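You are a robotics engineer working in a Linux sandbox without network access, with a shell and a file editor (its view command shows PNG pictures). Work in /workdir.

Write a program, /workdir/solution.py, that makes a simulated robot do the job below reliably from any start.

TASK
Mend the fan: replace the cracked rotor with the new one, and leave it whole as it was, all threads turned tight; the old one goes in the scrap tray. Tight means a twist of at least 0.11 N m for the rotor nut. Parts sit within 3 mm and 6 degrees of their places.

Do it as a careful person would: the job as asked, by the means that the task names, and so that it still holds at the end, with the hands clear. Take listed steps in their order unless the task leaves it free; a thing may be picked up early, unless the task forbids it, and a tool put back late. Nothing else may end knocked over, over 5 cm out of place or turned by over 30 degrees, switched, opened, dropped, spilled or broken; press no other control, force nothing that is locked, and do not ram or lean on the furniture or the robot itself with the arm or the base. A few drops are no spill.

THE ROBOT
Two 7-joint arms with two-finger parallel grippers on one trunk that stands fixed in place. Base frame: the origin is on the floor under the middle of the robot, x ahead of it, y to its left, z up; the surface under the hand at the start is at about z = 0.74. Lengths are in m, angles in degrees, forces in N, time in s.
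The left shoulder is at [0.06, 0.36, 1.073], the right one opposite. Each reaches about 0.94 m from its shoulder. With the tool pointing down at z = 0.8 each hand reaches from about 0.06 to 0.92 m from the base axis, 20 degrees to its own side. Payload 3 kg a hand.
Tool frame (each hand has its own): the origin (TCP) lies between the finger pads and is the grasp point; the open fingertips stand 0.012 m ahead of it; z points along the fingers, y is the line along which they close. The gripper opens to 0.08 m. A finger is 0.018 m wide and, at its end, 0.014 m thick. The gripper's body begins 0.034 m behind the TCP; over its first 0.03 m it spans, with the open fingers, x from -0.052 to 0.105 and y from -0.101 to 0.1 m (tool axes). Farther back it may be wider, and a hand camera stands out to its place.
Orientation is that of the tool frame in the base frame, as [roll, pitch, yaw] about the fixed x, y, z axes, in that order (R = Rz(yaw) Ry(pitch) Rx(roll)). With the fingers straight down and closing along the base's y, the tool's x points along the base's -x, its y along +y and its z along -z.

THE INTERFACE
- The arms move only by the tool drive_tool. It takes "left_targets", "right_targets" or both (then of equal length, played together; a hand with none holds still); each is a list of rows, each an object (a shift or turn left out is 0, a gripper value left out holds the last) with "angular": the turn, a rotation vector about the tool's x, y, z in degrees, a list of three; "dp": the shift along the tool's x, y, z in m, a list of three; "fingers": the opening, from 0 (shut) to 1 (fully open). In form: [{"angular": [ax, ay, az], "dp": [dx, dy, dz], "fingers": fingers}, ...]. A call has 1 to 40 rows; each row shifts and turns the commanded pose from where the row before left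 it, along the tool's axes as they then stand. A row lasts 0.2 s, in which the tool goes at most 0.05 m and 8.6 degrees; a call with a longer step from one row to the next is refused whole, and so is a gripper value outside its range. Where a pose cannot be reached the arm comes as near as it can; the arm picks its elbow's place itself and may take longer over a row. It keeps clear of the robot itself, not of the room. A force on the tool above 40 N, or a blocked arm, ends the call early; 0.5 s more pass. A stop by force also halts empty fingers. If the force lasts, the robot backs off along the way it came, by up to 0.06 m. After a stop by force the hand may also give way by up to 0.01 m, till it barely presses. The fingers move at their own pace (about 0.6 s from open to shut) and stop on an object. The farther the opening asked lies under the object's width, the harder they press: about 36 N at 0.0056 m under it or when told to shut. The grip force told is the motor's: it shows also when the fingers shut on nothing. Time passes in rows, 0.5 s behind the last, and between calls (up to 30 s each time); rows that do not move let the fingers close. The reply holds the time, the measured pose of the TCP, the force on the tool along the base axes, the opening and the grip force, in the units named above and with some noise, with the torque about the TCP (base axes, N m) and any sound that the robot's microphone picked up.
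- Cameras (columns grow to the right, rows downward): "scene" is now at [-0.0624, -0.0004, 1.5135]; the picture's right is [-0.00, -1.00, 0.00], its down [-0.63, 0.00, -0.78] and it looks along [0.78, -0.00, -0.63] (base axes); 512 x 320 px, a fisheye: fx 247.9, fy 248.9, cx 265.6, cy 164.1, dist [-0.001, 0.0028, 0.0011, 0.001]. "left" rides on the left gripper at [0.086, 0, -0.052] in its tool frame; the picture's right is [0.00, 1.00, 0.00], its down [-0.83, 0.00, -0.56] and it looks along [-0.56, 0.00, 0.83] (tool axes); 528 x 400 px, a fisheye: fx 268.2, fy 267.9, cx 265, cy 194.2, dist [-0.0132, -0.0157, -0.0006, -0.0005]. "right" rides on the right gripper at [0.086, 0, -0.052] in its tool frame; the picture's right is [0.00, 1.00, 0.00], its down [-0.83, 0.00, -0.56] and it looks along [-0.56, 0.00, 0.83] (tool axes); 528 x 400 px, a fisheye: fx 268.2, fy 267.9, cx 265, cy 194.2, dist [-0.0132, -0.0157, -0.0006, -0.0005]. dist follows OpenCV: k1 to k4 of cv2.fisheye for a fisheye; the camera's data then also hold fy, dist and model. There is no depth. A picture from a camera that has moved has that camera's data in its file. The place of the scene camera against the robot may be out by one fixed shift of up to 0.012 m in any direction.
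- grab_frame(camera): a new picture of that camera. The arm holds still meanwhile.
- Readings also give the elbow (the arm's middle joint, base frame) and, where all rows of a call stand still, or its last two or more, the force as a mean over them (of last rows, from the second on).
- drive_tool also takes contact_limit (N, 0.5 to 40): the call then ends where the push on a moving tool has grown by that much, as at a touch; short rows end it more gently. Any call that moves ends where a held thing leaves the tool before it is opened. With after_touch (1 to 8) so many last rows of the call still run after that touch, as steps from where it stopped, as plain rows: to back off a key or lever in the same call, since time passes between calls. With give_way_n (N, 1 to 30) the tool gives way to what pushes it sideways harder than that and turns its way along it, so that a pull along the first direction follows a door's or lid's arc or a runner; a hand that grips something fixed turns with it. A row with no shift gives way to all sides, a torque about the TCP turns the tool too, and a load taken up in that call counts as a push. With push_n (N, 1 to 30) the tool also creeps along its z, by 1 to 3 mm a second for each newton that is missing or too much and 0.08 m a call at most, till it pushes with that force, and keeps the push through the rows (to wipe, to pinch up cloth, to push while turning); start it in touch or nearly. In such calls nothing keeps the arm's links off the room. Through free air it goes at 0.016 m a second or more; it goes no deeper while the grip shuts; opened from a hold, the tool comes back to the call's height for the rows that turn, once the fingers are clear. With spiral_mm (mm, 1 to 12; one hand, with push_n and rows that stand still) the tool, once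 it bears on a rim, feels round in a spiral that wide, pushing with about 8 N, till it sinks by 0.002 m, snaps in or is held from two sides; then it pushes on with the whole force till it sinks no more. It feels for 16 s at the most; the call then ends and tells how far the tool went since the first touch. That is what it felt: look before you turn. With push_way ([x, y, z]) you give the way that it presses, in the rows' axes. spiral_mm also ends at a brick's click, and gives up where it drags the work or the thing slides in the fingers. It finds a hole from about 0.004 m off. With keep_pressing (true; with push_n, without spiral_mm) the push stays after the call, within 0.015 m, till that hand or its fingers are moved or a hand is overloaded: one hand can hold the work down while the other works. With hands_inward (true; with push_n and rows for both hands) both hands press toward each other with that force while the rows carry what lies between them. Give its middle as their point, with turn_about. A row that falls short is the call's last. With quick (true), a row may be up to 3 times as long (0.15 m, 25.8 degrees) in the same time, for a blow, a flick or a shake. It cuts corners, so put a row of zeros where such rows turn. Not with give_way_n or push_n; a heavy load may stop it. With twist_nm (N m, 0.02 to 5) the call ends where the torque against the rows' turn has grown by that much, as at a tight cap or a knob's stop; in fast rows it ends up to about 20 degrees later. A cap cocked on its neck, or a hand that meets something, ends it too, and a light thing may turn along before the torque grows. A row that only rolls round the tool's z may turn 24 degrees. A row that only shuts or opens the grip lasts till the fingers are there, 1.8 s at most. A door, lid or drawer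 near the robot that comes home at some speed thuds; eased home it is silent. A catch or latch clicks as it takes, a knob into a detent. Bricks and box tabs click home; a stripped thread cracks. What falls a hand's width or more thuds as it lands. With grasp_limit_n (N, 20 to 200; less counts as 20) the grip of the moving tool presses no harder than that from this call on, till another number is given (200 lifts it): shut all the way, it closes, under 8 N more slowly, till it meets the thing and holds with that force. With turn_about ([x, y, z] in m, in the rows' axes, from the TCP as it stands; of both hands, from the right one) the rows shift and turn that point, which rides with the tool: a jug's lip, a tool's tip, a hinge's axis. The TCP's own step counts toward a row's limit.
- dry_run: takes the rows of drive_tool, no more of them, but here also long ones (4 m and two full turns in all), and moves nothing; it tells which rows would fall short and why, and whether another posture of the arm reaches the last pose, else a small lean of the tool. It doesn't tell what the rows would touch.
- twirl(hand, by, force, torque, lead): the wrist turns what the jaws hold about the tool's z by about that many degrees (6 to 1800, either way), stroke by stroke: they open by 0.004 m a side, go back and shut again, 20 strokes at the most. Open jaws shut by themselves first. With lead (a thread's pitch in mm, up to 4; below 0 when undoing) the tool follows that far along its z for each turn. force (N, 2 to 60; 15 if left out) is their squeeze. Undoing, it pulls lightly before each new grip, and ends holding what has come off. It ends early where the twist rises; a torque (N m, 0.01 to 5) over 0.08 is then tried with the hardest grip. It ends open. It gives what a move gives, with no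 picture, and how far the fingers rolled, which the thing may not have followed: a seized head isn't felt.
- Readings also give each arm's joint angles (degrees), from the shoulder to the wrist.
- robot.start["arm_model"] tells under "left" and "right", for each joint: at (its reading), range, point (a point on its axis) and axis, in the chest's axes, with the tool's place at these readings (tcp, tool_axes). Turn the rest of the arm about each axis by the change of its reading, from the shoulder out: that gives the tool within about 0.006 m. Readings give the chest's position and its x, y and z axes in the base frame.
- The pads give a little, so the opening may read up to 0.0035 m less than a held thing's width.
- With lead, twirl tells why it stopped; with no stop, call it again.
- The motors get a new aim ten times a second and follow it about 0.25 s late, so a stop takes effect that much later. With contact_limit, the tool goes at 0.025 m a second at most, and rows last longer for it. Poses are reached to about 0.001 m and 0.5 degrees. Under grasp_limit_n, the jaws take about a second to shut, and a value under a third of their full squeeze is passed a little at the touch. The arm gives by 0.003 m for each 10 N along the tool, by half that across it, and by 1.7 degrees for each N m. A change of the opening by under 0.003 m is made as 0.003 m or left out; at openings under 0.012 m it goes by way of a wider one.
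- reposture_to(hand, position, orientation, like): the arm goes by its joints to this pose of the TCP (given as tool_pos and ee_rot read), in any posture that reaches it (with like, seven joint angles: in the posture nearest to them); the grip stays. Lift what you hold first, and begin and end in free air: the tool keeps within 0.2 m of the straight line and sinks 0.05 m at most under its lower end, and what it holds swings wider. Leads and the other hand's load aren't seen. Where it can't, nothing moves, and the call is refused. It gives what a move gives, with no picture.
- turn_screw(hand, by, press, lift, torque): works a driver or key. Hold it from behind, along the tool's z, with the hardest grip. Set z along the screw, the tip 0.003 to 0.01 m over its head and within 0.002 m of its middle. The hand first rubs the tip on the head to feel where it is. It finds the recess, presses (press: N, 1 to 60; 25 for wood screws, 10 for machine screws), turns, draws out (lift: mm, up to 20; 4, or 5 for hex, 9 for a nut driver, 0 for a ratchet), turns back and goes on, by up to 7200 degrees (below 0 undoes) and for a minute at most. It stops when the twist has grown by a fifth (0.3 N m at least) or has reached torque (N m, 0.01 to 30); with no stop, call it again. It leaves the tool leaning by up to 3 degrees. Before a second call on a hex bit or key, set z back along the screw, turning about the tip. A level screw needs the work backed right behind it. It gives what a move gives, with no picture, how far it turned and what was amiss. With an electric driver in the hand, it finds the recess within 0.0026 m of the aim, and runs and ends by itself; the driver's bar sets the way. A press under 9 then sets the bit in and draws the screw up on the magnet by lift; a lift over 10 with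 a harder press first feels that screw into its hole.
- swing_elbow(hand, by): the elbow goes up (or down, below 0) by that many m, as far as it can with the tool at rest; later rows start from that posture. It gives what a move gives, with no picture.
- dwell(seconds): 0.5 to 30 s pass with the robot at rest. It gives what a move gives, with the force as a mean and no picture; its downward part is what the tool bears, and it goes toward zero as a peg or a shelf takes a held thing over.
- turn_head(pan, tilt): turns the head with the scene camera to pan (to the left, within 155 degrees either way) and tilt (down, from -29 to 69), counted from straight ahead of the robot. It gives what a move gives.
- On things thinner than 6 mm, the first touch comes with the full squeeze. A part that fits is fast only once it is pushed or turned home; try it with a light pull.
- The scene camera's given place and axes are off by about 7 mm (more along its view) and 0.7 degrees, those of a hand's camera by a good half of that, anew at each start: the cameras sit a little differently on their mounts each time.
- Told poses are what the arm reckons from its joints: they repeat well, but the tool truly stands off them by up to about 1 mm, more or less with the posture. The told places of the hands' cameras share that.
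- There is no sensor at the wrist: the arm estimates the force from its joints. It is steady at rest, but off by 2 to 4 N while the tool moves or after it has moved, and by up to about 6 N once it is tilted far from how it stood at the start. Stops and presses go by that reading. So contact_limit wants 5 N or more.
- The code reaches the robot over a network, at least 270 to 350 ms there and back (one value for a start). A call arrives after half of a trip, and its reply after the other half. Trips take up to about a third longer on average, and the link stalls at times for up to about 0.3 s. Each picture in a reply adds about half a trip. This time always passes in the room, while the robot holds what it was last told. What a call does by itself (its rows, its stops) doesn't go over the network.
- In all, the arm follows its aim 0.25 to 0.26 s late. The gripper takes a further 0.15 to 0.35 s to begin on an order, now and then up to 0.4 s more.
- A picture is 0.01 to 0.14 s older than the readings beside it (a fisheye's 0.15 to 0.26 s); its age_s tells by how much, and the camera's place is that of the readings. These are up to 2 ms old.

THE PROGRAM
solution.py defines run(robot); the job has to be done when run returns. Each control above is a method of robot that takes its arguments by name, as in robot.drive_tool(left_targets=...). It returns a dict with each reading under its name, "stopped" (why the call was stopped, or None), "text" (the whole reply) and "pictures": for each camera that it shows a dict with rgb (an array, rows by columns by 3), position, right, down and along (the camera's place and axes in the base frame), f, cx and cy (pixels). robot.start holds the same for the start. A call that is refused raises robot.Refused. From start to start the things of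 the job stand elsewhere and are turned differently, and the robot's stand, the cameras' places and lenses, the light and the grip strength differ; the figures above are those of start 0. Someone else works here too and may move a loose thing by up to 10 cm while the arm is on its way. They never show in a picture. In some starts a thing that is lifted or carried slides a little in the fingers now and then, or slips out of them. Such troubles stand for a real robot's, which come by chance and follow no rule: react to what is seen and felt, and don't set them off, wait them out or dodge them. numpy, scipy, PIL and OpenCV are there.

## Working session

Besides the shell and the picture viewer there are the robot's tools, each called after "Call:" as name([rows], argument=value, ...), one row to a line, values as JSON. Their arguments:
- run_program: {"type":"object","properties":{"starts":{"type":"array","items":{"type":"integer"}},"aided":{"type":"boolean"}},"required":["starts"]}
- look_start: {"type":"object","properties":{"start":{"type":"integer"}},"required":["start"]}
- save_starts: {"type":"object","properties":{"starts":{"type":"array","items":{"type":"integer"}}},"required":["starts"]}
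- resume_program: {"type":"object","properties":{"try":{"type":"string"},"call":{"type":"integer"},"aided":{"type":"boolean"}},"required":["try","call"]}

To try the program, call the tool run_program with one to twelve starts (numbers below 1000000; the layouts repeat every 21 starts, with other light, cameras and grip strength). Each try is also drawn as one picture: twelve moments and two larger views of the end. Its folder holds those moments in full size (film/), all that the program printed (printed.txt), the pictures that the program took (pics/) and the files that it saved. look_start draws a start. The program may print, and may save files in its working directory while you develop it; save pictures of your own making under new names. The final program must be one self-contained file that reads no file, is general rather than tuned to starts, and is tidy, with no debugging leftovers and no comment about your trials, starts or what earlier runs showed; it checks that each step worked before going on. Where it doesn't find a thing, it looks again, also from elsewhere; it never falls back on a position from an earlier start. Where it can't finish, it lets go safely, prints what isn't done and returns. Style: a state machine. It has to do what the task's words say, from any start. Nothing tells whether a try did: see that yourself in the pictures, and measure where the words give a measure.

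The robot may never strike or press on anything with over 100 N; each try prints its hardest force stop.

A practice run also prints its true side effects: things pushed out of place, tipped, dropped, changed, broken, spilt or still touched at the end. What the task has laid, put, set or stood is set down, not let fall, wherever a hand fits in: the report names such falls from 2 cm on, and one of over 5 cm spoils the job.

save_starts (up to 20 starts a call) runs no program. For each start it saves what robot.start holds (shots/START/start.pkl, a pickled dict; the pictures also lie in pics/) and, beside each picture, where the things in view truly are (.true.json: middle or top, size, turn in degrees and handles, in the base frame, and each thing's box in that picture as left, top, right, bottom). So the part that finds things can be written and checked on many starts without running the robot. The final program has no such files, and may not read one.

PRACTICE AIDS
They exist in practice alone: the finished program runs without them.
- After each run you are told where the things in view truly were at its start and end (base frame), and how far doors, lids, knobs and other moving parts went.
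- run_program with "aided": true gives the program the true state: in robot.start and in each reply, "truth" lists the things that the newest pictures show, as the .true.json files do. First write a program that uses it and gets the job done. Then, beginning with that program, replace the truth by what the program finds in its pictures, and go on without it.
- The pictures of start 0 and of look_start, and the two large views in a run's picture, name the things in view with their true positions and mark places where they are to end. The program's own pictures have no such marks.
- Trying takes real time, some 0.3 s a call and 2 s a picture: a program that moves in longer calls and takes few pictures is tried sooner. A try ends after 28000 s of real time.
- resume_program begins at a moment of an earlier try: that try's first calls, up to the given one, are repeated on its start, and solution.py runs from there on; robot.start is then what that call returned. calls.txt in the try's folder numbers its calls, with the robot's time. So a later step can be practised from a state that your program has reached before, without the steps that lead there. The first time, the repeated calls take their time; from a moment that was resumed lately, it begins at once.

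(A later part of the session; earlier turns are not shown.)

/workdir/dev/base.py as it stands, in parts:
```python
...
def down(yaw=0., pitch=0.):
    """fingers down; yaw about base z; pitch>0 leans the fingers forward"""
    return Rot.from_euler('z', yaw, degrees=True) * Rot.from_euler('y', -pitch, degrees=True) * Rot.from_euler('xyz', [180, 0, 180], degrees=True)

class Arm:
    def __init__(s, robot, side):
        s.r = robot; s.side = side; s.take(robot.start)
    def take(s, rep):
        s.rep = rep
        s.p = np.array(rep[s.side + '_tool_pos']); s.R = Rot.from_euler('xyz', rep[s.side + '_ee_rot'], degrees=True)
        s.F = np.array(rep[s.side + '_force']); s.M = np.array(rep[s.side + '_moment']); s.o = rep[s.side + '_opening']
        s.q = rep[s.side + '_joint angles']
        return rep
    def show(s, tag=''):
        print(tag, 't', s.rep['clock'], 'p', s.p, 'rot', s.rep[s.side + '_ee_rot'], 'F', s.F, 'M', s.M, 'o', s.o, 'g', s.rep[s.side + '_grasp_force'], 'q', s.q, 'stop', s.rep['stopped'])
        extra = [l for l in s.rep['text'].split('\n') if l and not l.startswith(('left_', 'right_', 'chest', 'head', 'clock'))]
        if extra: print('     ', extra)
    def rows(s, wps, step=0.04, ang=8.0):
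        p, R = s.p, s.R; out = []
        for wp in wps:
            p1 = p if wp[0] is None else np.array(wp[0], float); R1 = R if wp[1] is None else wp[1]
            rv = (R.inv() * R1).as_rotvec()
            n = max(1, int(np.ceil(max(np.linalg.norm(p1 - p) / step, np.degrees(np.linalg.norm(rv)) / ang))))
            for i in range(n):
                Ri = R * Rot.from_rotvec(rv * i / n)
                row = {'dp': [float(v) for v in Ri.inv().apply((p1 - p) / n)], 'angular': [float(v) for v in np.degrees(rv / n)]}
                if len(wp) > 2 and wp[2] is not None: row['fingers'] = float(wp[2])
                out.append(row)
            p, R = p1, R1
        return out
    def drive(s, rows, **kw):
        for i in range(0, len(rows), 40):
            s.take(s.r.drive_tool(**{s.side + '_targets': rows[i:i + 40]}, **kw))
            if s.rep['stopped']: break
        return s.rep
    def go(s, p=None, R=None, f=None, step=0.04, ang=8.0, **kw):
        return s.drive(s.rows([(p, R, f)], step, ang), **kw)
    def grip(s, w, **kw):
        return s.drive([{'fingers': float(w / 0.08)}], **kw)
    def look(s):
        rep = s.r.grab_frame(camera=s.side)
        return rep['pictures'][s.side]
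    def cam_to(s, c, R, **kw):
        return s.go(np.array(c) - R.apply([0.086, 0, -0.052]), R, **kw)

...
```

Call:
run_program(starts=[0], aided=true)

```text
start 0: the program ran to its end; ended at 31 s after 24 calls; force stops 0; side effects: none; picture: runs/003_start0/film.png
truly, at the start (base frame, m): new rotor middle [0.751, -0.03, 0.754], turned 89.0 degrees; front fan guard middle [0.699, 0.15, 0.901], turned -90.0 degrees; rotor nut middle [0.71, 0.15, 0.891], turned -90.0 degrees; guard clip middle [0.611, 0.15, 0.89], turned -90.0 degrees; guard clip middle [0.76, 0.064, 0.89], turned -90.0 degrees; guard clip middle [0.76, 0.236, 0.89], turned -90.0 degrees; cracked rotor middle [0.71, 0.143, 0.866], turned -90.0 degrees; scrap tray top [0.805, -0.25, 0.744], turned -90.0 degrees; scrap tray middle [0.805, -0.25, 0.752], turned -90.0 degrees; little desk fan middle [0.699, 0.15, 0.816], turned -90.0 degrees
truly, at the end (base frame, m): new rotor middle [0.751, -0.03, 0.754], turned 89.0 degrees; front fan guard middle [0.699, 0.15, 0.901], turned -90.0 degrees; rotor nut middle [0.71, 0.15, 0.891], turned -90.0 degrees; guard clip middle [0.611, 0.15, 0.89], turned -90.0 degrees; guard clip middle [0.76, 0.064, 0.89], turned -90.0 degrees; guard clip middle [0.76, 0.236, 0.89], turned -90.0 degrees; cracked rotor middle [0.71, 0.143, 0.866], turned -90.0 degrees; scrap tray top [0.805, -0.25, 0.744], turned -90.0 degrees; little desk fan middle [0.699, 0.15, 0.816], turned -90.0 degrees; scrap tray middle [0.805, -0.25, 0.752], turned -90.0 degrees
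0.   -0.13  0.06] o 0.0799 g 0.1 q [5.9, 64.7, 7.0, 26.7, -10.5, 64.0, 9.9] stop None
      ['left hand out of reach, approached as far as the arm can: row 1 (row 1: the arm is stretched; short by 0.034 m and 0.0 degrees)', "left joints allow a turn about the tool's z of: [220.0, -110.0]"]
 t 11.7 p [0.9266 0.2485 1.0582] rot [180.0, 25.2, 179.8] F [-0.3  0.6  0.6] M [-0.12 -0.09  0.07] o 0.0799 g 0.0 q [6.0, 64.6, 7.0, 26.7, -10.5, 63.9, 9.9] stop None
      ['left hand out of reach, approached as far as the arm can: row 1 (row 1: the arm is stretched; short by 0.033 m and 0.0 degrees)', "left joints allow a turn about the tool's z of: [220.0, -110.0]"]
 t 14.9 p [0.7096 0.1488 1.05  ] rot [179.9, 0.4, -179.8] F [ 0.8 -0.5 -0.4] M [ 0.04 -0.01 -0.03] o 0.0799 g 0.0 q [13.6, 24.9, 5.4, 87.4, -2.7, 67.5, 19.8] stop None
      ["left joints allow a turn about the tool's z of: [240.0, -100.0]"]
 t 16.8 p [0.7104 0.1498 0.9803] rot [-179.6, -0.3, 179.7] F [-1.   0.1 -1.1] M [-0.02 -0.13 -0.05] o 0.0799 g 0.1 q [13.3, 28.7, 5.4, 91.9, -2.4, 59.8, 19.0] stop None
      ["left joints allow a turn about the tool's z of: [250.0, -110.0]"]
 t 19.4 p [0.7374 0.1505 0.9991] rot [179.8, -22.2, -179.6] F [-0.9  1.6  0. ] M [-0.13 -0.21  0.12] o 0.0799 g 0.1 q [13.2, 59.6, 6.1, 33.9, 1.1, 107.9, 17.8] stop None
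      ['left hand out of reach, approached as far as the arm can: row 4 (row 4: the arm is stretched; short by 0.008 m and 5.0 degrees)', "left joints allow a turn about the tool's z of: [230.0, -100.0]"]
 t 22.3 p [0.5997 0.1501 0.98  ] rot [-179.7, 0.3, 180.0] F [-0.8  0.2 -0.2] M [-0.12 -0.02 -0.08] o 0.0799 g 0.1 q [14.4, 11.0, 7.0, 118.7, -1.6, 50.1, 22.3] stop None
      ["left joints allow a turn about the tool's z of: [260.0, -100.0]"]
 t 24.3 p [0.5996 0.15   0.9399] rot [179.7, -0.5, -180.0] F [-0.4  0.9 -0.1] M [-0.2  -0.04 -0.02] o 0.0799 g 0.0 q [14.7, 15.0, 6.8, 119.5, -2.5, 46.2, 23.0] stop None
      ["left joints allow a turn about the tool's z of: [260.0, -100.0]"]
 t 26.5 p [0.5189 0.1498 0.9792] rot [-179.6, 30.4, -179.8] F [ 0.  -0.7 -1.3] M [ 0.04  0.01 -0.03] o 0.0799 g 0.0 q [15.1, -5.8, 6.3, 148.4, -49.1, 13.0, 67.4] stop None
      ["left joints allow a turn about the tool's z of: [280.0, -50.0]"]
 t 30.6 p [0.5505 0.1509 0.9004] rot [179.6, 44.5, 179.5] F [-2.1 -1.2 -0.3] M [0.16 0.02 0.1 ] o 0.0799 g 0.1 q [-88.6, -33.9, 116.4, 150.9, -4.3, -23.9, 46.5] stop None
      ["left joints allow a turn about the tool's z of: [310.0, -120.0]"]
```

```bash
cd /workdir; ls -R runs/003_start0 | head -80; head -c 2500 runs/003_start0/printed.txt; cat runs/003_start0/calls.txt | cut -c1-200 | head
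```

```text
runs/003_start0:
calls.txt
film
film.png
pics
printed.txt
solution.py

runs/003_start0/film:
00_0s.png
01_6s.png
02_6s.png
03_12s.png
04_12s.png
05_17s.png
06_17s.png
07_22s.png
08_22s.png
09_31s.png
10_31s.png
11_31s.png

runs/003_start0/pics:
000_left.json
000_left.png
000_right.json
000_right.png
000_scene.json
000_scene.png
002_left.json
002_left.png
005_left.json
005_left.png
007_left.json
007_left.png
009_left.json
009_left.png
012_left.json
012_left.png
014_left.json
014_left.png
017_left.json
017_left.png
019_left.json
019_left.png
022_left.json
022_left.png
024_left.json
024_left.png
026_left.json
026_left.png
029_left.json
029_left.png
start t 0.0 p [0.4996 0.2944 1.1589] rot [180.0, 0.0, -179.9] F [0. 0. 0.] M [0. 0. 0.] o 0.0799 g 0.0 q [2.9, -20.9, 4.9, 127.5, 1.8, 73.3, 7.0] stop None
 t 2.3 p [0.62   0.2111 1.1009] rot [179.9, 19.8, -179.9] F [-1.4 -1.6 -1.1] M [ 0.25 -0.21  0.01] o 0.0799 g 0.1 q [3.9, -4.6, 11.8, 125.5, -6.9, 40.2, 20.5] stop None
      ["left joints allow a turn about the tool's z of: [230.0, -100.0]"]
dict_keys(['stopped', 'text', 'clock', 'left_tool_pos', 'left_ee_rot', 'left_force', 'left_moment', 'left_opening', 'left_grasp_force', 'left_joint angles', 'left_elbow', 'right_tool_pos', 'right_ee_rot', 'right_force', 'right_moment', 'right_opening', 'right_grasp_force', 'right_joint angles', 'right_elbow', "left joints allow a turn about the tool's z of", 'chest position', 'chest axes', 'head pan, tilt', 'truth', 'pictures']) dict_keys([])
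 t 5.6 p [0.9003 0.2089 1.0694] rot [180.0, 25.1, 179.8] F [-1.1  0.9 -0.8] M [-0.27 -0.16 -0.09] o 0.0799 g 0.0 q [6.7, 50.1, 8.1, 51.1, -13.0, 54.8, 15.6] stop None
      ["left joints allow a turn about the tool's z of: [230.0, -110.0]"]
 t 7.5 p [0.9266 0.2508 1.059 ] rot [180.0, 25.2, 179.8] F [-1.3 -1.5  0.8] M [ 0.04 -0.22  0.16] o 0.0799 g 0.1 q [5.6, 64.0, 7.5, 27.8, -10.9, 63.6, 9.9] stop None
      ['left hand out of reach, approached as far as the arm can: row 2 (row 2: the arm is stretched; short by 0.023 m and 0.0 degrees)', "left joints allow a turn about the tool's z of: [220.0, -110.0]"]
 t 9.9 p [0.9265 0.2493 1.0574] rot [180.0, 25.2, 179.8] F [ 0.2 -0.5  0.2] M [ 0.   -0.13  0.06] o 0.0799 g 0.1 q [5.9, 64.7, 7.0, 26.7, -10.5, 64.0, 9.9] stop None
      ['left hand out of reach, approached as far as the arm can: row 1 (row 1: the arm is stretched; short by 0.034 m and 0.0 degrees)', "left joints allow a turn about the tool's z of: [220.0, -110.0]"]
 t 11.7 p [0.9266 0.2485 1.0582] rot [180.0, 25.2, 179.8] F [-0.3  0.6  0.6] M [-0.12 -0.09  0.07] o 0.0799 g 0.0 q [6.0, 64.6, 7.0, 26.7, -10.5, 63.9, 9.9] stop None
      ['left hand out of reach, approached as far as the arm can: row 1 (row 1: the arm is stretched; short by 0.033 m and 0.0 degrees)', "left joints allow a turn about the tool's z of: [220.0, -110.0]"]
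 t 14.9 p [0.7096 0.1488 1.05  ] rot [179.9, 0.4, -179.8] F [ 0.8 -0.5 -0.4] M [ 0.04 -0.01 -0.03] o 0.0799 g 0.0 q [13.6, 24.9, 5.4, 87.4, -2.7, 67.5, 19.8] stop None
      ["left joints allow a turn about the tool's z of: [240.0, -100.0]"]
 t 16.8 p [0.7104 0.1498 0.9803] rot [-179.6, -0.3, 179.71 2.3 s drive_tool
2 2.7 s grab_frame
3 5.6 s drive_tool
4 6.0 s grab_frame
5 7.5 s drive_tool
6 7.9 s grab_frame
7 9.9 s drive_tool
8 10.4 s grab_frame
9 11.7 s drive_tool
10 12.1 s grab_frame
```

View /workdir/runs/003_start0/film.png

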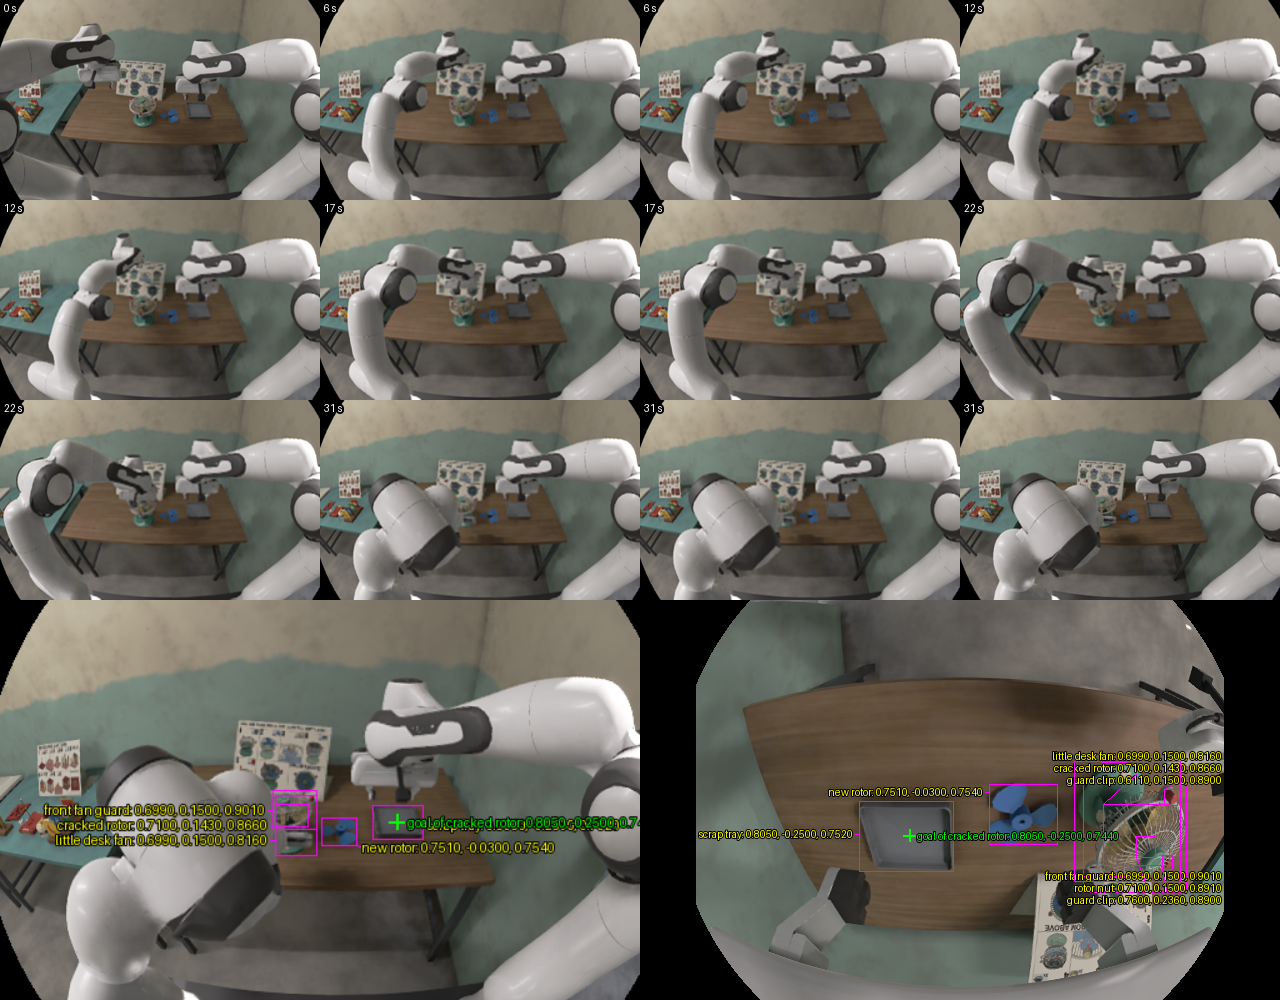

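```bash
cd /workdir; cat > tools/mont.py <<'E'
import sys,glob,os
from PIL import Image, ImageDraw
# mont.py out cols scale files...
out,cols,sc=sys.argv[1],int(sys.argv[2]),float(sys.argv[3]); fs=sys.argv[4:]
ims=[Image.open(f).convert('RGB') for f in fs]
ims=[(i.rotate(180) if os.environ.get('ROT') else i) for i in ims]
w=int(max(i.width for i in ims)*sc);h=int(max(i.height for i in ims)*sc)
W=Image.new('RGB',(w*cols,h*((len(ims)+cols-1)//cols)))
for k,(i,f) in enumerate(zip(ims,fs)):
    i=i.resize((int(i.width*sc),int(i.height*sc)),Image.LANCZOS); ImageDraw.Draw(i).text((3,3),'/'.join(f.split('/')[-3:]).replace('pics/',''),fill=(255,255,0))
    W.paste(i,((k%cols)*w,(k//cols)*h))
W.save('/workdir/view/'+out+'.png')
E
cd runs/003_start0/pics; ROT=1 python3 /workdir/tools/mont.py a 2 1.8 002_left.png 005_left.png 014_left.png 026_left.png;  ROT=1 python3 /workdir/tools/mont.py b 2 1.8 017_left.png 022_left.png 024_left.png 029_left.png
```

```text
(no output)
```

View /workdir/view/a.png

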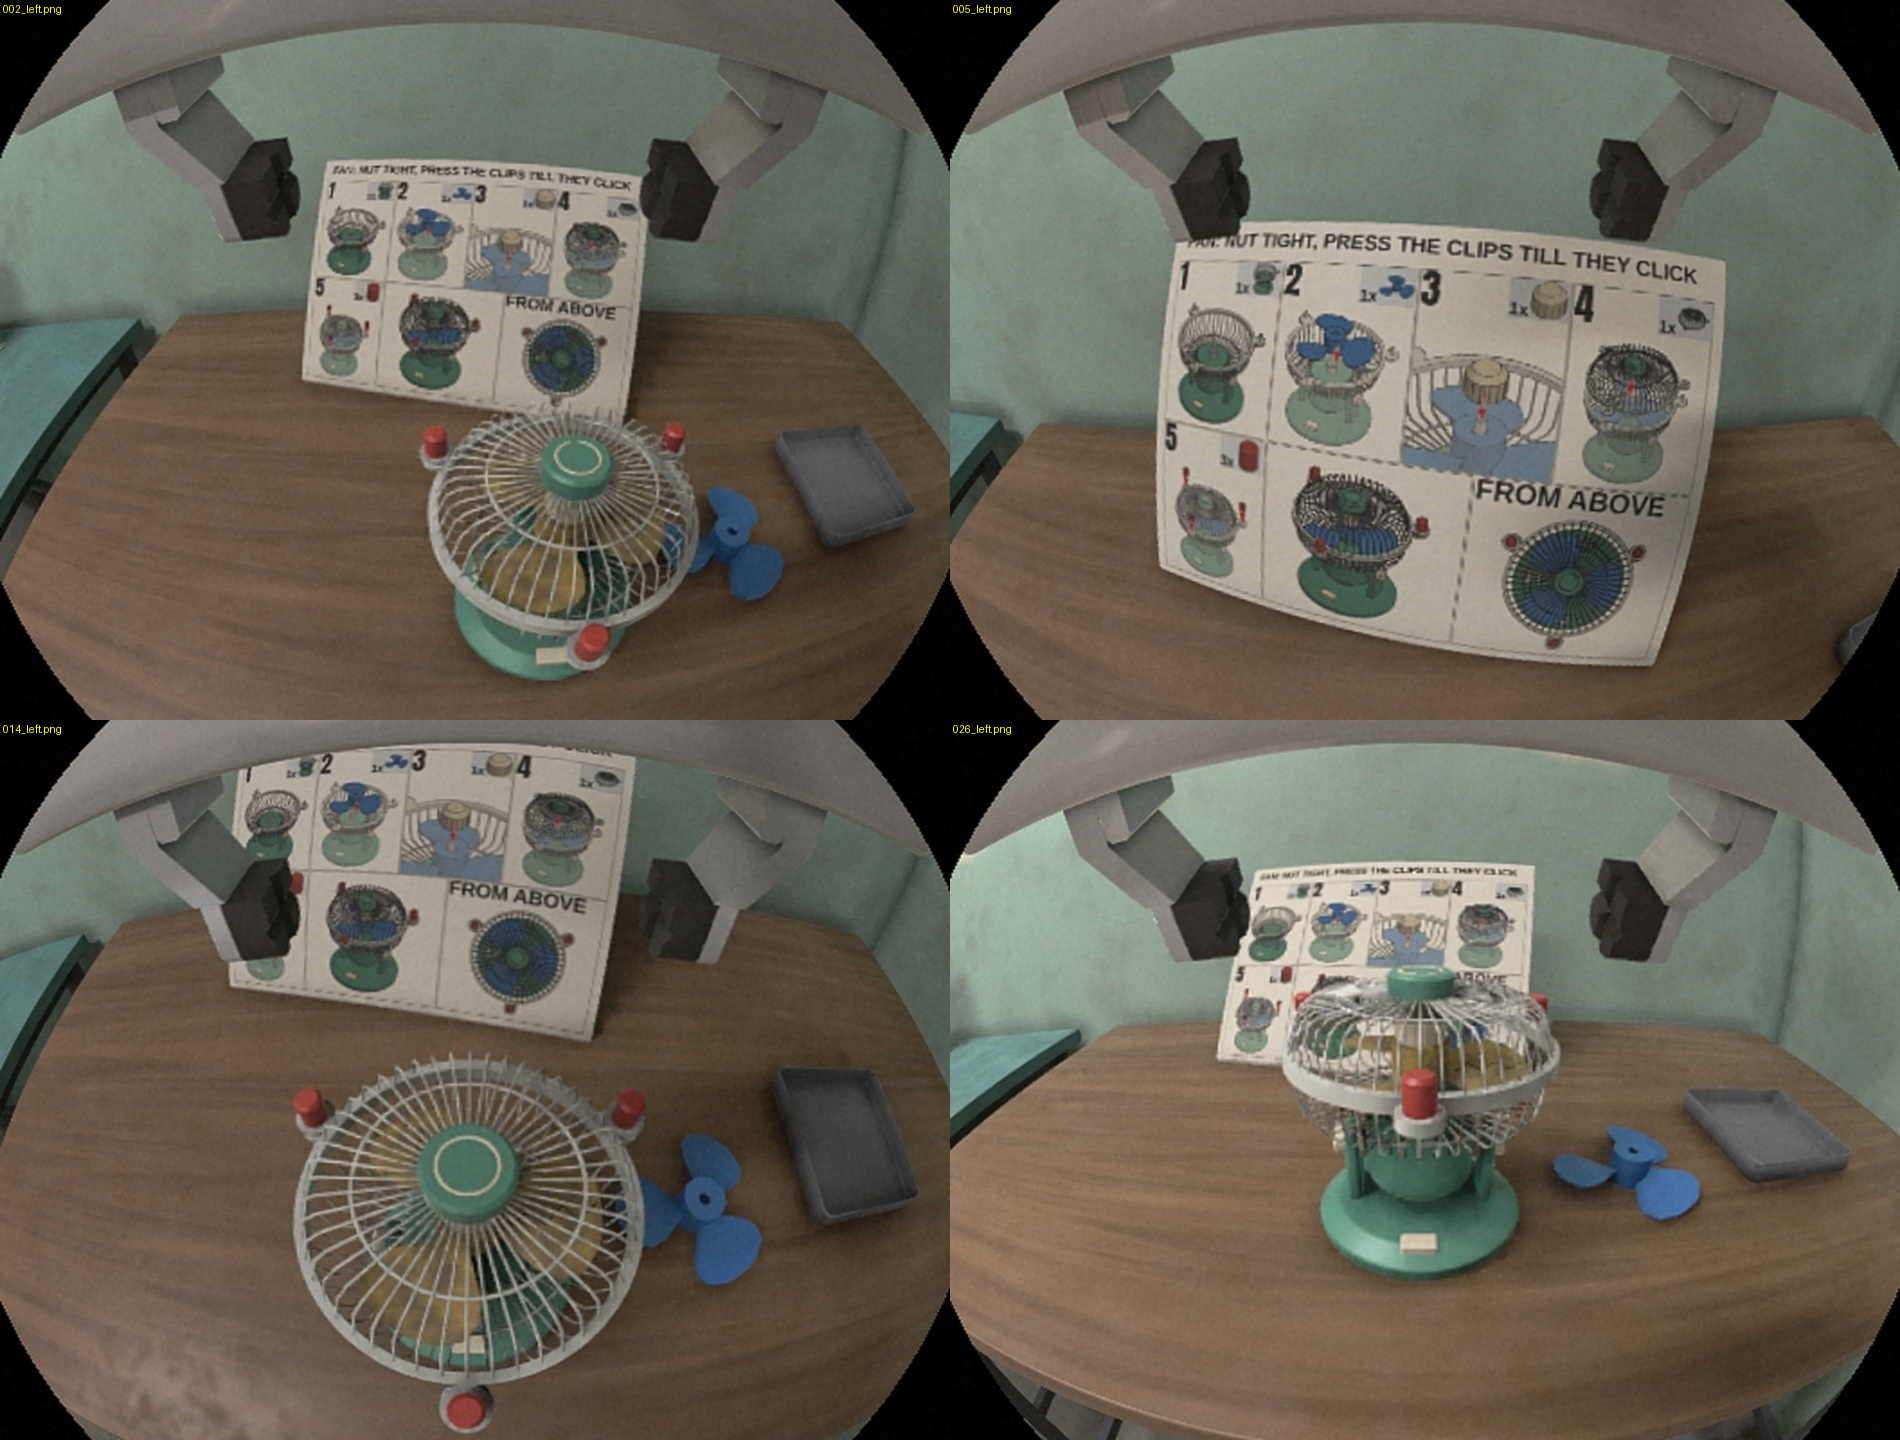

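View /workdir/view/b.png

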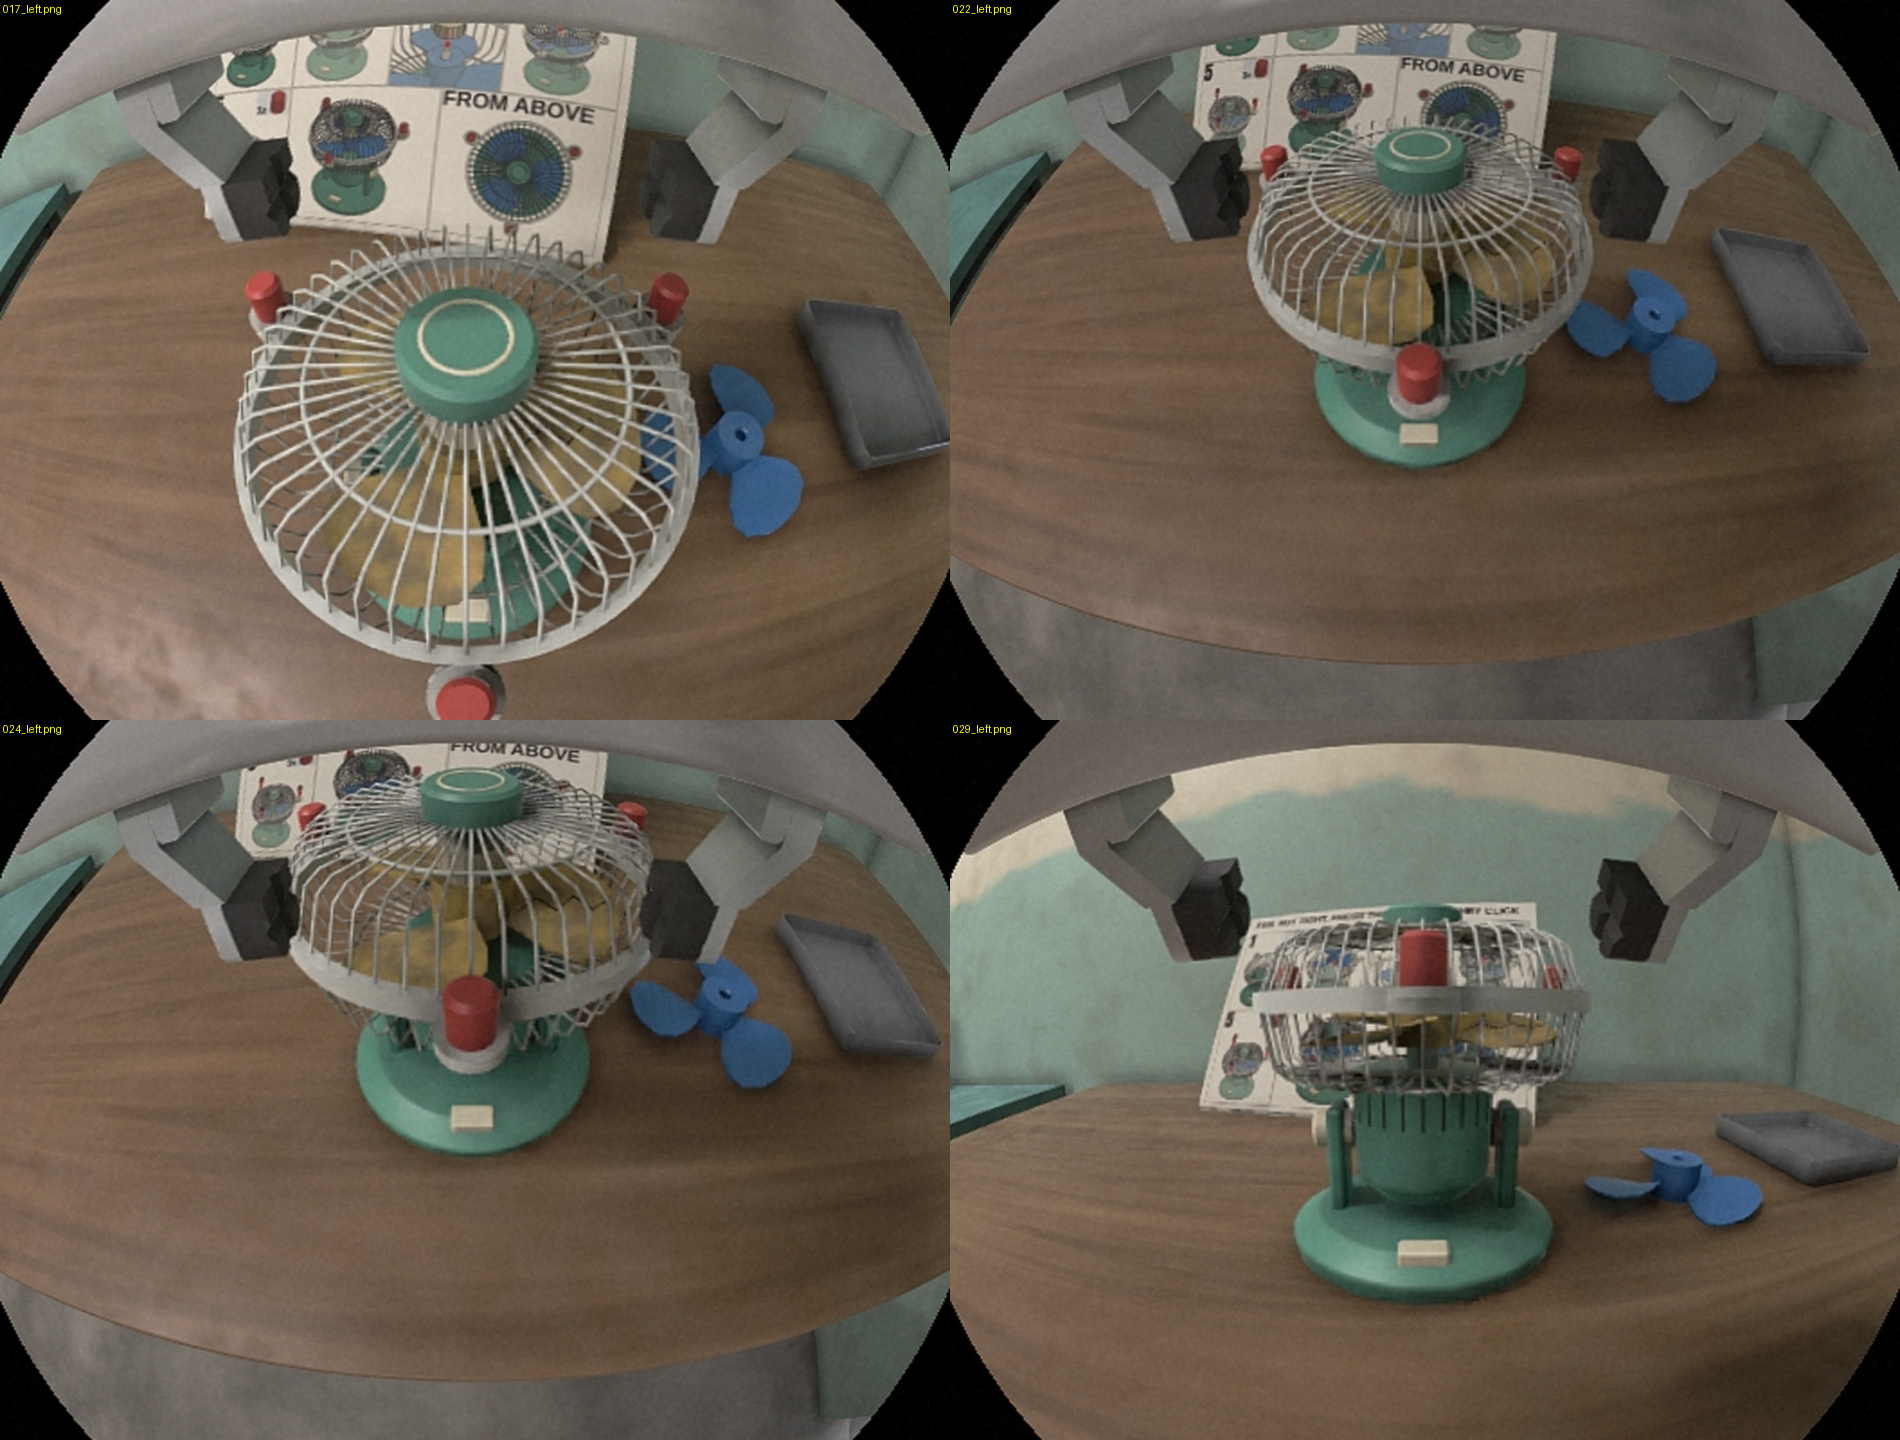

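```bash
cd /workdir; python3 - <<'E'
import pickle,numpy as np
from scipy.spatial.transform import Rotation as Rot
for s in range(8):
    d=pickle.load(open(f'/workdir/shots/{s}/start.pkl','rb'))
    for h in('left',):
        p=d['pictures'][h]; R=Rot.from_euler('xyz',d[h+'_ee_rot'],degrees=True)
        print(s,p['f'],p['fy'],p['cx'],p['cy'],p['dist'],R.inv().apply(p['position']-d[h+'_tool_pos']).round(4),R.inv().apply(p['along']).round(4),R.inv().apply(p['right']).round(4))
E
cat > dev/e2.py <<'E'
def tr(L):
    rep = L.r.grab_frame(camera=L.side)
    print('   TRUTH', [(t['name'][-9:], t['centre'], t['yaw'], t['tilt']) for t in rep['truth'] if 'centre' in t and t['name'] in ('guard clip','little desk fan')])
def run(robot):
    L = Arm(robot, 'left')
    L.go([0.60, 0.40, 0.80], down()); L.show()
    for i in range(2):
        L.drive([{}]); L.show('zero')
    for i in range(3):
        L.go([0.60, 0.40, 0.80], down()); L.show('corr')
    for w in (0.08, 0.04, 0.016, 0.0):
        L.grip(w); L.look()
        L.go([0.60, 0.40, 0.775], down())
        L.go([0.60, 0.40, 0.74], down(), step=0.001, contact_limit=6); L.show('touch %f' % w)
        L.go([0.60, 0.40, 0.79], down()); L.show()
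    L.go([0.60, 0.40, 0.98], down(), f=0.4)
    L.go([0.611, 0.15, 0.98], down());
    L.go([0.611, 0.15, 0.93], down()); L.show()
    L.go([0.611, 0.15, 0.93], down()); L.show(); tr(L)
E
cat dev/base.py dev/e2.py > solution.py
```

```text
0 268.2 267.9 265.0 194.2 [-0.0132 -0.0157 -0.0006 -0.0005] [ 0.0869  0.0007 -0.0508] [-5.619e-01 -8.000e-04  8.272e-01] [-1.e-04  1.e+00  9.e-04]
1 268.2 267.9 265.0 194.2 [-0.0132 -0.0157 -0.0006 -0.0005] [ 0.0871  0.0008 -0.0509] [-5.616e-01 -5.000e-04  8.274e-01] [-8.e-04  1.e+00  0.e+00]
2 268.2 267.9 265.0 194.2 [-0.0132 -0.0157 -0.0006 -0.0005] [ 0.0869  0.0008 -0.051 ] [-0.5617  0.0014  0.8273] [ 1.6e-03  1.0e+00 -6.0e-04]
3 268.2 267.9 265.0 194.2 [-0.0132 -0.0157 -0.0006 -0.0005] [ 0.0866 -0.0014 -0.0508] [-0.5623  0.0011  0.8269] [ 9.e-04  1.e+00 -7.e-04]
4 268.2 267.9 265.0 194.2 [-0.0132 -0.0157 -0.0006 -0.0005] [ 0.0868  0.0005 -0.0511] [-5.626e-01 -1.000e-04  8.267e-01] [-1.2e-03  1.0e+00 -7.0e-04]
5 268.2 267.9 265.0 194.2 [-0.0132 -0.0157 -0.0006 -0.0005] [ 0.0871  0.0008 -0.0511] [-0.5619 -0.0023  0.8272] [-0.0017  1.      0.0016]
6 268.2 267.9 265.0 194.2 [-0.0132 -0.0157 -0.0006 -0.0005] [ 0.0863 -0.0011 -0.0513] [-5.606e-01  8.000e-04  8.281e-01] [ 4.e-04  1.e+00 -7.e-04]
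7 268.2 267.9 265.0 194.2 [-0.0132 -0.0157 -0.0006 -0.0005] [ 0.0859  0.0005 -0.0507] [-5.630e-01  1.000e-04  8.264e-01] [6.e-04 1.e+00 2.e-04]
```

Call:
run_program(starts=[0], aided=true)

```text
start 0: the program ran to its end; ended at 58 s after 31 calls; force stops 0; side effects: none; picture: runs/004_start0/film.png
truly, at the start (base frame, m): new rotor middle [0.751, -0.03, 0.754], turned 89.0 degrees; front fan guard middle [0.699, 0.15, 0.901], turned -90.0 degrees; rotor nut middle [0.71, 0.15, 0.891], turned -90.0 degrees; guard clip middle [0.611, 0.15, 0.89], turned -90.0 degrees; guard clip middle [0.76, 0.064, 0.89], turned -90.0 degrees; guard clip middle [0.76, 0.236, 0.89], turned -90.0 degrees; cracked rotor middle [0.71, 0.143, 0.866], turned -90.0 degrees; scrap tray top [0.805, -0.25, 0.744], turned -90.0 degrees; scrap tray middle [0.805, -0.25, 0.752], turned -90.0 degrees; little desk fan middle [0.699, 0.15, 0.816], turned -90.0 degrees
truly, at the end (base frame, m): new rotor middle [0.751, -0.03, 0.754], turned 89.0 degrees; front fan guard middle [0.699, 0.15, 0.901], turned -90.0 degrees; rotor nut middle [0.71, 0.15, 0.891], turned -90.0 degrees; guard clip middle [0.611, 0.15, 0.89], turned -90.0 degrees; cracked rotor middle [0.71, 0.143, 0.866], turned -90.0 degrees; scrap tray top [0.805, -0.25, 0.744], turned -90.0 degrees; little desk fan middle [0.699, 0.15, 0.816], turned -90.0 degrees; scrap tray middle [0.805, -0.25, 0.752], turned -90.0 degrees
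0.3994 0.7895] rot [-180.0, 0.0, 180.0] F [-1.3  0.4 -1.1] M [-0.19 -0.23 -0.05] o 0.04 g 0.0 q [-3.6, 27.8, -0.5, 128.2, 0.5, 24.0, -4.5] stop None
      ["left joints allow a turn about the tool's z of: [240.0, -160.0]"]
touch 0.016000 t 38.4 p [0.6004 0.4004 0.7525] rot [-180.0, 0.0, 180.0] F [ 0.1 -0.5 -0.7] M [ 0.04 -0.04 -0.15] o 0.0158 g 0.0 q [-3.8, 33.5, -0.4, 126.2, 0.6, 20.3, -4.6] stop stopped in row 27 (left hand): the force on the tool changed by as much as was asked; the commanded pose now lies on the row's line, as far along as the tool got
      ["left joints allow a turn about the tool's z of: [250.0, -160.0]", "stopped in row 27 (left hand): the force on the tool changed by as much as was asked; the commanded pose now lies on the row's line, as far along as the tool got"]
 t 39.6 p [0.5993 0.4    0.7902] rot [-180.0, 0.0, -179.9] F [ 0.7  1.  -1.6] M [-0.18  0.16 -0.01] o 0.0158 g 0.1 q [-3.7, 27.9, -0.5, 128.1, 0.5, 24.0, -4.5] stop None
      ["left joints allow a turn about the tool's z of: [240.0, -160.0]"]
touch 0.000000 t 48.9 p [0.6005 0.3999 0.7525] rot [180.0, -0.1, -179.7] F [ 0.2 -0.3  0.3] M [-0.13  0.    0.15] o 0.0 g 28.0 q [-3.7, 33.5, -0.4, 126.1, 0.6, 20.4, -4.4] stop stopped in row 25 (left hand): the force on the tool changed by as much as was asked; the commanded pose now lies on the row's line, as far along as the tool got
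      ["left joints allow a turn about the tool's z of: [250.0, -160.0]", "stopped in row 25 (left hand): the force on the tool changed by as much as was asked; the commanded pose now lies on the row's line, as far along as the tool got"]
 t 50.1 p [0.5991 0.4004 0.7892] rot [-180.0, -0.1, 179.7] F [ 0.2  0.9 -1.3] M [-0.01 -0.01 -0.1 ] o 0.0 g 28.3 q [-3.8, 27.9, -0.4, 128.0, 0.4, 24.2, -4.8] stop None
      ["left joints allow a turn about the tool's z of: [240.0, -160.0]"]
 t 55.7 p [0.6102 0.1503 0.9303] rot [-179.6, 0.1, -179.5] F [-1.1  0.  -1.5] M [-0.05 -0.08  0.03] o 0.032 g 0.0 q [11.6, 17.2, 9.5, 118.2, -3.5, 44.6, 23.6] stop None
      ["left joints allow a turn about the tool's z of: [260.0, -100.0]"]
 t 56.9 p [0.6109 0.1498 0.9295] rot [179.9, 0.1, -180.0] F [-1.2 -0.2 -1.5] M [ 0.   -0.11  0.02] o 0.032 g 0.1 q [11.8, 17.4, 9.4, 117.9, -4.2, 44.9, 23.7] stop None
      ["left joints allow a turn about the tool's z of: [260.0, -100.0]"]
   TRUTH [('uard clip', [0.611, 0.15, 0.89], -90.0, 0), ('uard clip', [0.76, 0.236, 0.89], -90.0, 0), (' desk fan', [0.699, 0.15, 0.816], -90.0, 0)]
```

```bash
cd /workdir; d=$(ls -d runs/* | tail -1); grep -v '^ *\["left joints' $d/printed.txt
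```

```text
 t 2.7 p [0.6006 0.3996 0.8005] rot [180.0, 0.0, -179.9] F [-0.8  0.4 -1.9] M [-0.07 -0.16 -0.06] o 0.0799 g 0.1 q [-3.7, 26.5, -0.4, 128.0, 0.5, 25.5, -4.5] stop None
zero t 3.9 p [0.6001 0.3999 0.8002] rot [180.0, 0.0, -179.9] F [ 0.2  1.2 -2.3] M [-0.14 -0.06 -0.02] o 0.0799 g 0.0 q [-3.7, 26.5, -0.5, 128.2, 0.5, 25.3, -4.5] stop None
zero t 5.0 p [0.6001 0.3999 0.8002] rot [180.0, 0.0, -179.9] F [ 0.3  1.2 -2.3] M [-0.15 -0.05 -0.03] o 0.0799 g 0.0 q [-3.7, 26.5, -0.5, 128.2, 0.5, 25.3, -4.5] stop None
corr t 6.1 p [0.6001 0.3999 0.8002] rot [180.0, 0.0, -179.9] F [ 0.2  1.3 -2.4] M [-0.15 -0.05 -0.02] o 0.0799 g 0.0 q [-3.7, 26.5, -0.5, 128.2, 0.5, 25.3, -4.5] stop None
corr t 7.2 p [0.6001 0.3999 0.8002] rot [180.0, 0.0, -179.9] F [ 0.3  1.2 -2.2] M [-0.14 -0.05 -0.02] o 0.0799 g 0.1 q [-3.7, 26.5, -0.5, 128.2, 0.5, 25.3, -4.5] stop None
corr t 8.3 p [0.6001 0.3999 0.8002] rot [180.0, 0.0, 179.5] F [-1.6  1.1 -1.3] M [-0.11 -0.2   0.04] o 0.0799 g 0.1 q [-3.8, 26.5, -0.4, 128.2, 0.3, 25.3, -4.9] stop None
touch 0.080000 t 16.8 p [0.6001 0.4    0.7525] rot [-180.0, 0.0, -179.9] F [-0.8  0.   1.1] M [-0.06 -0.14 -0.11] o 0.0799 g 0.0 q [-3.8, 33.5, -0.4, 126.2, 0.5, 20.3, -4.5] stop stopped in row 24 (left hand): the force on the tool changed by as much as was asked; the commanded pose now lies on the row's line, as far along as the tool got
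 t 18.0 p [0.5998 0.4    0.7896] rot [-180.0, 0.0, 180.0] F [ 0.9  0.1 -0.2] M [ 0.07  0.   -0.07] o 0.0799 g 0.0 q [-3.7, 27.9, -0.5, 128.0, 0.5, 24.1, -4.5] stop None
touch 0.040000 t 27.7 p [0.6004 0.4008 0.7526] rot [-180.0, 0.0, 180.0] F [ 1.2 -0.7 -0.4] M [ 0.09  0.11 -0.14] o 0.04 g 0.0 q [-3.9, 33.5, -0.4, 126.2, 0.6, 20.3, -4.7] stop stopped in row 27 (left hand): the force on the tool changed by as much as was asked; the commanded pose now lies on the row's line, as far along as the tool got
 t 28.8 p [0.5988 0.3994 0.7895] rot [-180.0, 0.0, 180.0] F [-1.3  0.4 -1.1] M [-0.19 -0.23 -0.05] o 0.04 g 0.0 q [-3.6, 27.8, -0.5, 128.2, 0.5, 24.0, -4.5] stop None
touch 0.016000 t 38.4 p [0.6004 0.4004 0.7525] rot [-180.0, 0.0, 180.0] F [ 0.1 -0.5 -0.7] M [ 0.04 -0.04 -0.15] o 0.0158 g 0.0 q [-3.8, 33.5, -0.4, 126.2, 0.6, 20.3, -4.6] stop stopped in row 27 (left hand): the force on the tool changed by as much as was asked; the commanded pose now lies on the row's line, as far along as the tool got
 t 39.6 p [0.5993 0.4    0.7902] rot [-180.0, 0.0, -179.9] F [ 0.7  1.  -1.6] M [-0.18  0.16 -0.01] o 0.0158 g 0.1 q [-3.7, 27.9, -0.5, 128.1, 0.5, 24.0, -4.5] stop None
touch 0.000000 t 48.9 p [0.6005 0.3999 0.7525] rot [180.0, -0.1, -179.7] F [ 0.2 -0.3  0.3] M [-0.13  0.    0.15] o 0.0 g 28.0 q [-3.7, 33.5, -0.4, 126.1, 0.6, 20.4, -4.4] stop stopped in row 25 (left hand): the force on the tool changed by as much as was asked; the commanded pose now lies on the row's line, as far along as the tool got
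 t 50.1 p [0.5991 0.4004 0.7892] rot [-180.0, -0.1, 179.7] F [ 0.2  0.9 -1.3] M [-0.01 -0.01 -0.1 ] o 0.0 g 28.3 q [-3.8, 27.9, -0.4, 128.0, 0.4, 24.2, -4.8] stop None
 t 55.7 p [0.6102 0.1503 0.9303] rot [-179.6, 0.1, -179.5] F [-1.1  0.  -1.5] M [-0.05 -0.08  0.03] o 0.032 g 0.0 q [11.6, 17.2, 9.5, 118.2, -3.5, 44.6, 23.6] stop None
 t 56.9 p [0.6109 0.1498 0.9295] rot [179.9, 0.1, -180.0] F [-1.2 -0.2 -1.5] M [ 0.   -0.11  0.02] o 0.032 g 0.1 q [11.8, 17.4, 9.4, 117.9, -4.2, 44.9, 23.7] stop None
   TRUTH [('uard clip', [0.611, 0.15, 0.89], -90.0, 0), ('uard clip', [0.76, 0.236, 0.89], -90.0, 0), (' desk fan', [0.699, 0.15, 0.816], -90.0, 0)]
```

```bash
cd /workdir; python3 - <<'E'
s=open('dev/base.py').read()
i=s.index('class Arm:')
s=s[:i]+'''class Arm:
    def __init__(s, robot, side):
        s.r = robot; s.side = side; s.take(robot.start); s.sync()
    def sync(s):
        s.cp, s.cR = s.p.copy(), s.R
    def take(s, rep):
        s.rep = rep
        s.p = np.array(rep[s.side + '_tool_pos']); s.R = Rot.from_euler('xyz', rep[s.side + '_ee_rot'], degrees=True)
        s.F = np.array(rep[s.side + '_force']); s.M = np.array(rep[s.side + '_moment']); s.o = rep[s.side + '_opening']
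        s.q = rep[s.side + '_joint angles']
        return rep
    def show(s, tag=''):
        print(tag, 't', s.rep['clock'], 'p', s.p, 'rot', s.rep[s.side + '_ee_rot'], 'F', s.F, 'M', s.M, 'o', s.o, 'g', s.rep[s.side + '_grasp_force'])
        extra = [l for l in s.rep['text'].split('\\n') if l and not l.startswith(('left_', 'right_', 'chest', 'head', 'clock', 'left joints', 'right joints'))]
        if extra: print('     ', extra)
    def rows(s, wps, step=0.04, ang=8.0):
        p, R = s.cp, s.cR; out = []
        for wp in wps:
            p1 = p if wp[0] is None else np.array(wp[0], float); R1 = R if wp[1] is None else wp[1]
            rv = (R.inv() * R1).as_rotvec()
            n = max(1, int(np.ceil(max(np.linalg.norm(p1 - p) / step, np.degrees(np.linalg.norm(rv)) / ang))))
            for i in range(n):
                Ri = R * Rot.from_rotvec(rv * i / n)
                row = {'dp': [float(v) for v in Ri.inv().apply((p1 - p) / n)], 'angular': [float(v) for v in np.degrees(rv / n)]}
                if len(wp) > 2 and wp[2] is not None: row['fingers'] = float(wp[2] / 0.08)
                out.append(row)
            p, R = p1, R1
        return out, p, R
    def drive(s, rows, **kw):
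        for i in range(0, len(rows), 40):
            s.take(s.r.drive_tool(**{s.side + '_targets': rows[i:i + 40]}, **kw))
            if s.rep['stopped']: break
        return s.rep
    def go(s, p=None, R=None, w=None, step=0.04, ang=8.0, settle=0, **kw):
        rows, p1, R1 = s.rows([(p, R, w)], step, ang)
        s.drive(rows + [{}] * settle, **kw)
        if s.rep['stopped'] and "row's line" in s.rep['stopped']:
            d = (p1 - s.cp) / np.linalg.norm(p1 - s.cp); s.cp = s.cp + d * ((s.p - s.cp) @ d)
        elif s.rep['stopped'] or 'out of reach' in s.rep['text']: s.sync()
        else: s.cp, s.cR = p1, R1
        return s.rep
    def dz(s, d, **kw):
        return s.go(s.cp + [0, 0, d], **kw)
    def z(s, z, **kw):
        return s.go([s.cp[0], s.cp[1], z], **kw)
    def grip(s, w, **kw):
        return s.drive([{'fingers': float(w / 0.08)}], **kw)
    def look(s):
        rep = s.r.grab_frame(camera=s.side)
        return rep['pictures'][s.side]
    def cam_to(s, c, R, **kw):
        return s.go(np.array(c) - R.apply([0.086, 0, -0.052]), R, **kw)
    def tr(s, *names):
        rep = s.r.grab_frame(camera=s.side)
        print('   TRUTH', [(t['name'][-9:], t['centre'], t['yaw'], t['tilt']) for t in rep['truth'] if 'centre' in t and (not names or any(n in t['name'] for n in names))])
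        return rep

def thing(rep, name):
    return [t for t in rep['truth'] if t['name'] == name and 'centre' in t]
'''
open('dev/base.py','w').write(s)
E
cat > dev/e3.py <<'E'
def run(robot):
    L = Arm(robot, 'left')
    L.go([0.611, 0.15, 0.93], down(), w=0.032, settle=3); L.show()
    L.z(0.8955, step=0.01, settle=2); L.show(); L.tr('clip', 'desk')
    L.grip(0); L.show('grip'); L.tr('clip', 'desk')
    for i in range(12):
        L.dz(0.001, settle=2); L.show('pull %.4f' % L.cp[2])
        if i % 3 == 2: L.tr('clip', 'desk')
    L.dz(0.03, step=0.01); L.show(); L.tr('clip', 'desk')
    L.go([0.64, 0.15, 0.95]); L.tr('clip', 'desk')
    L.go([0.58, 0.15, 0.95]); L.go([0.58, 0.18, 0.91]); L.tr('clip', 'desk')
E
cat dev/base.py dev/e3.py > solution.py
```

```text
(no output)
```

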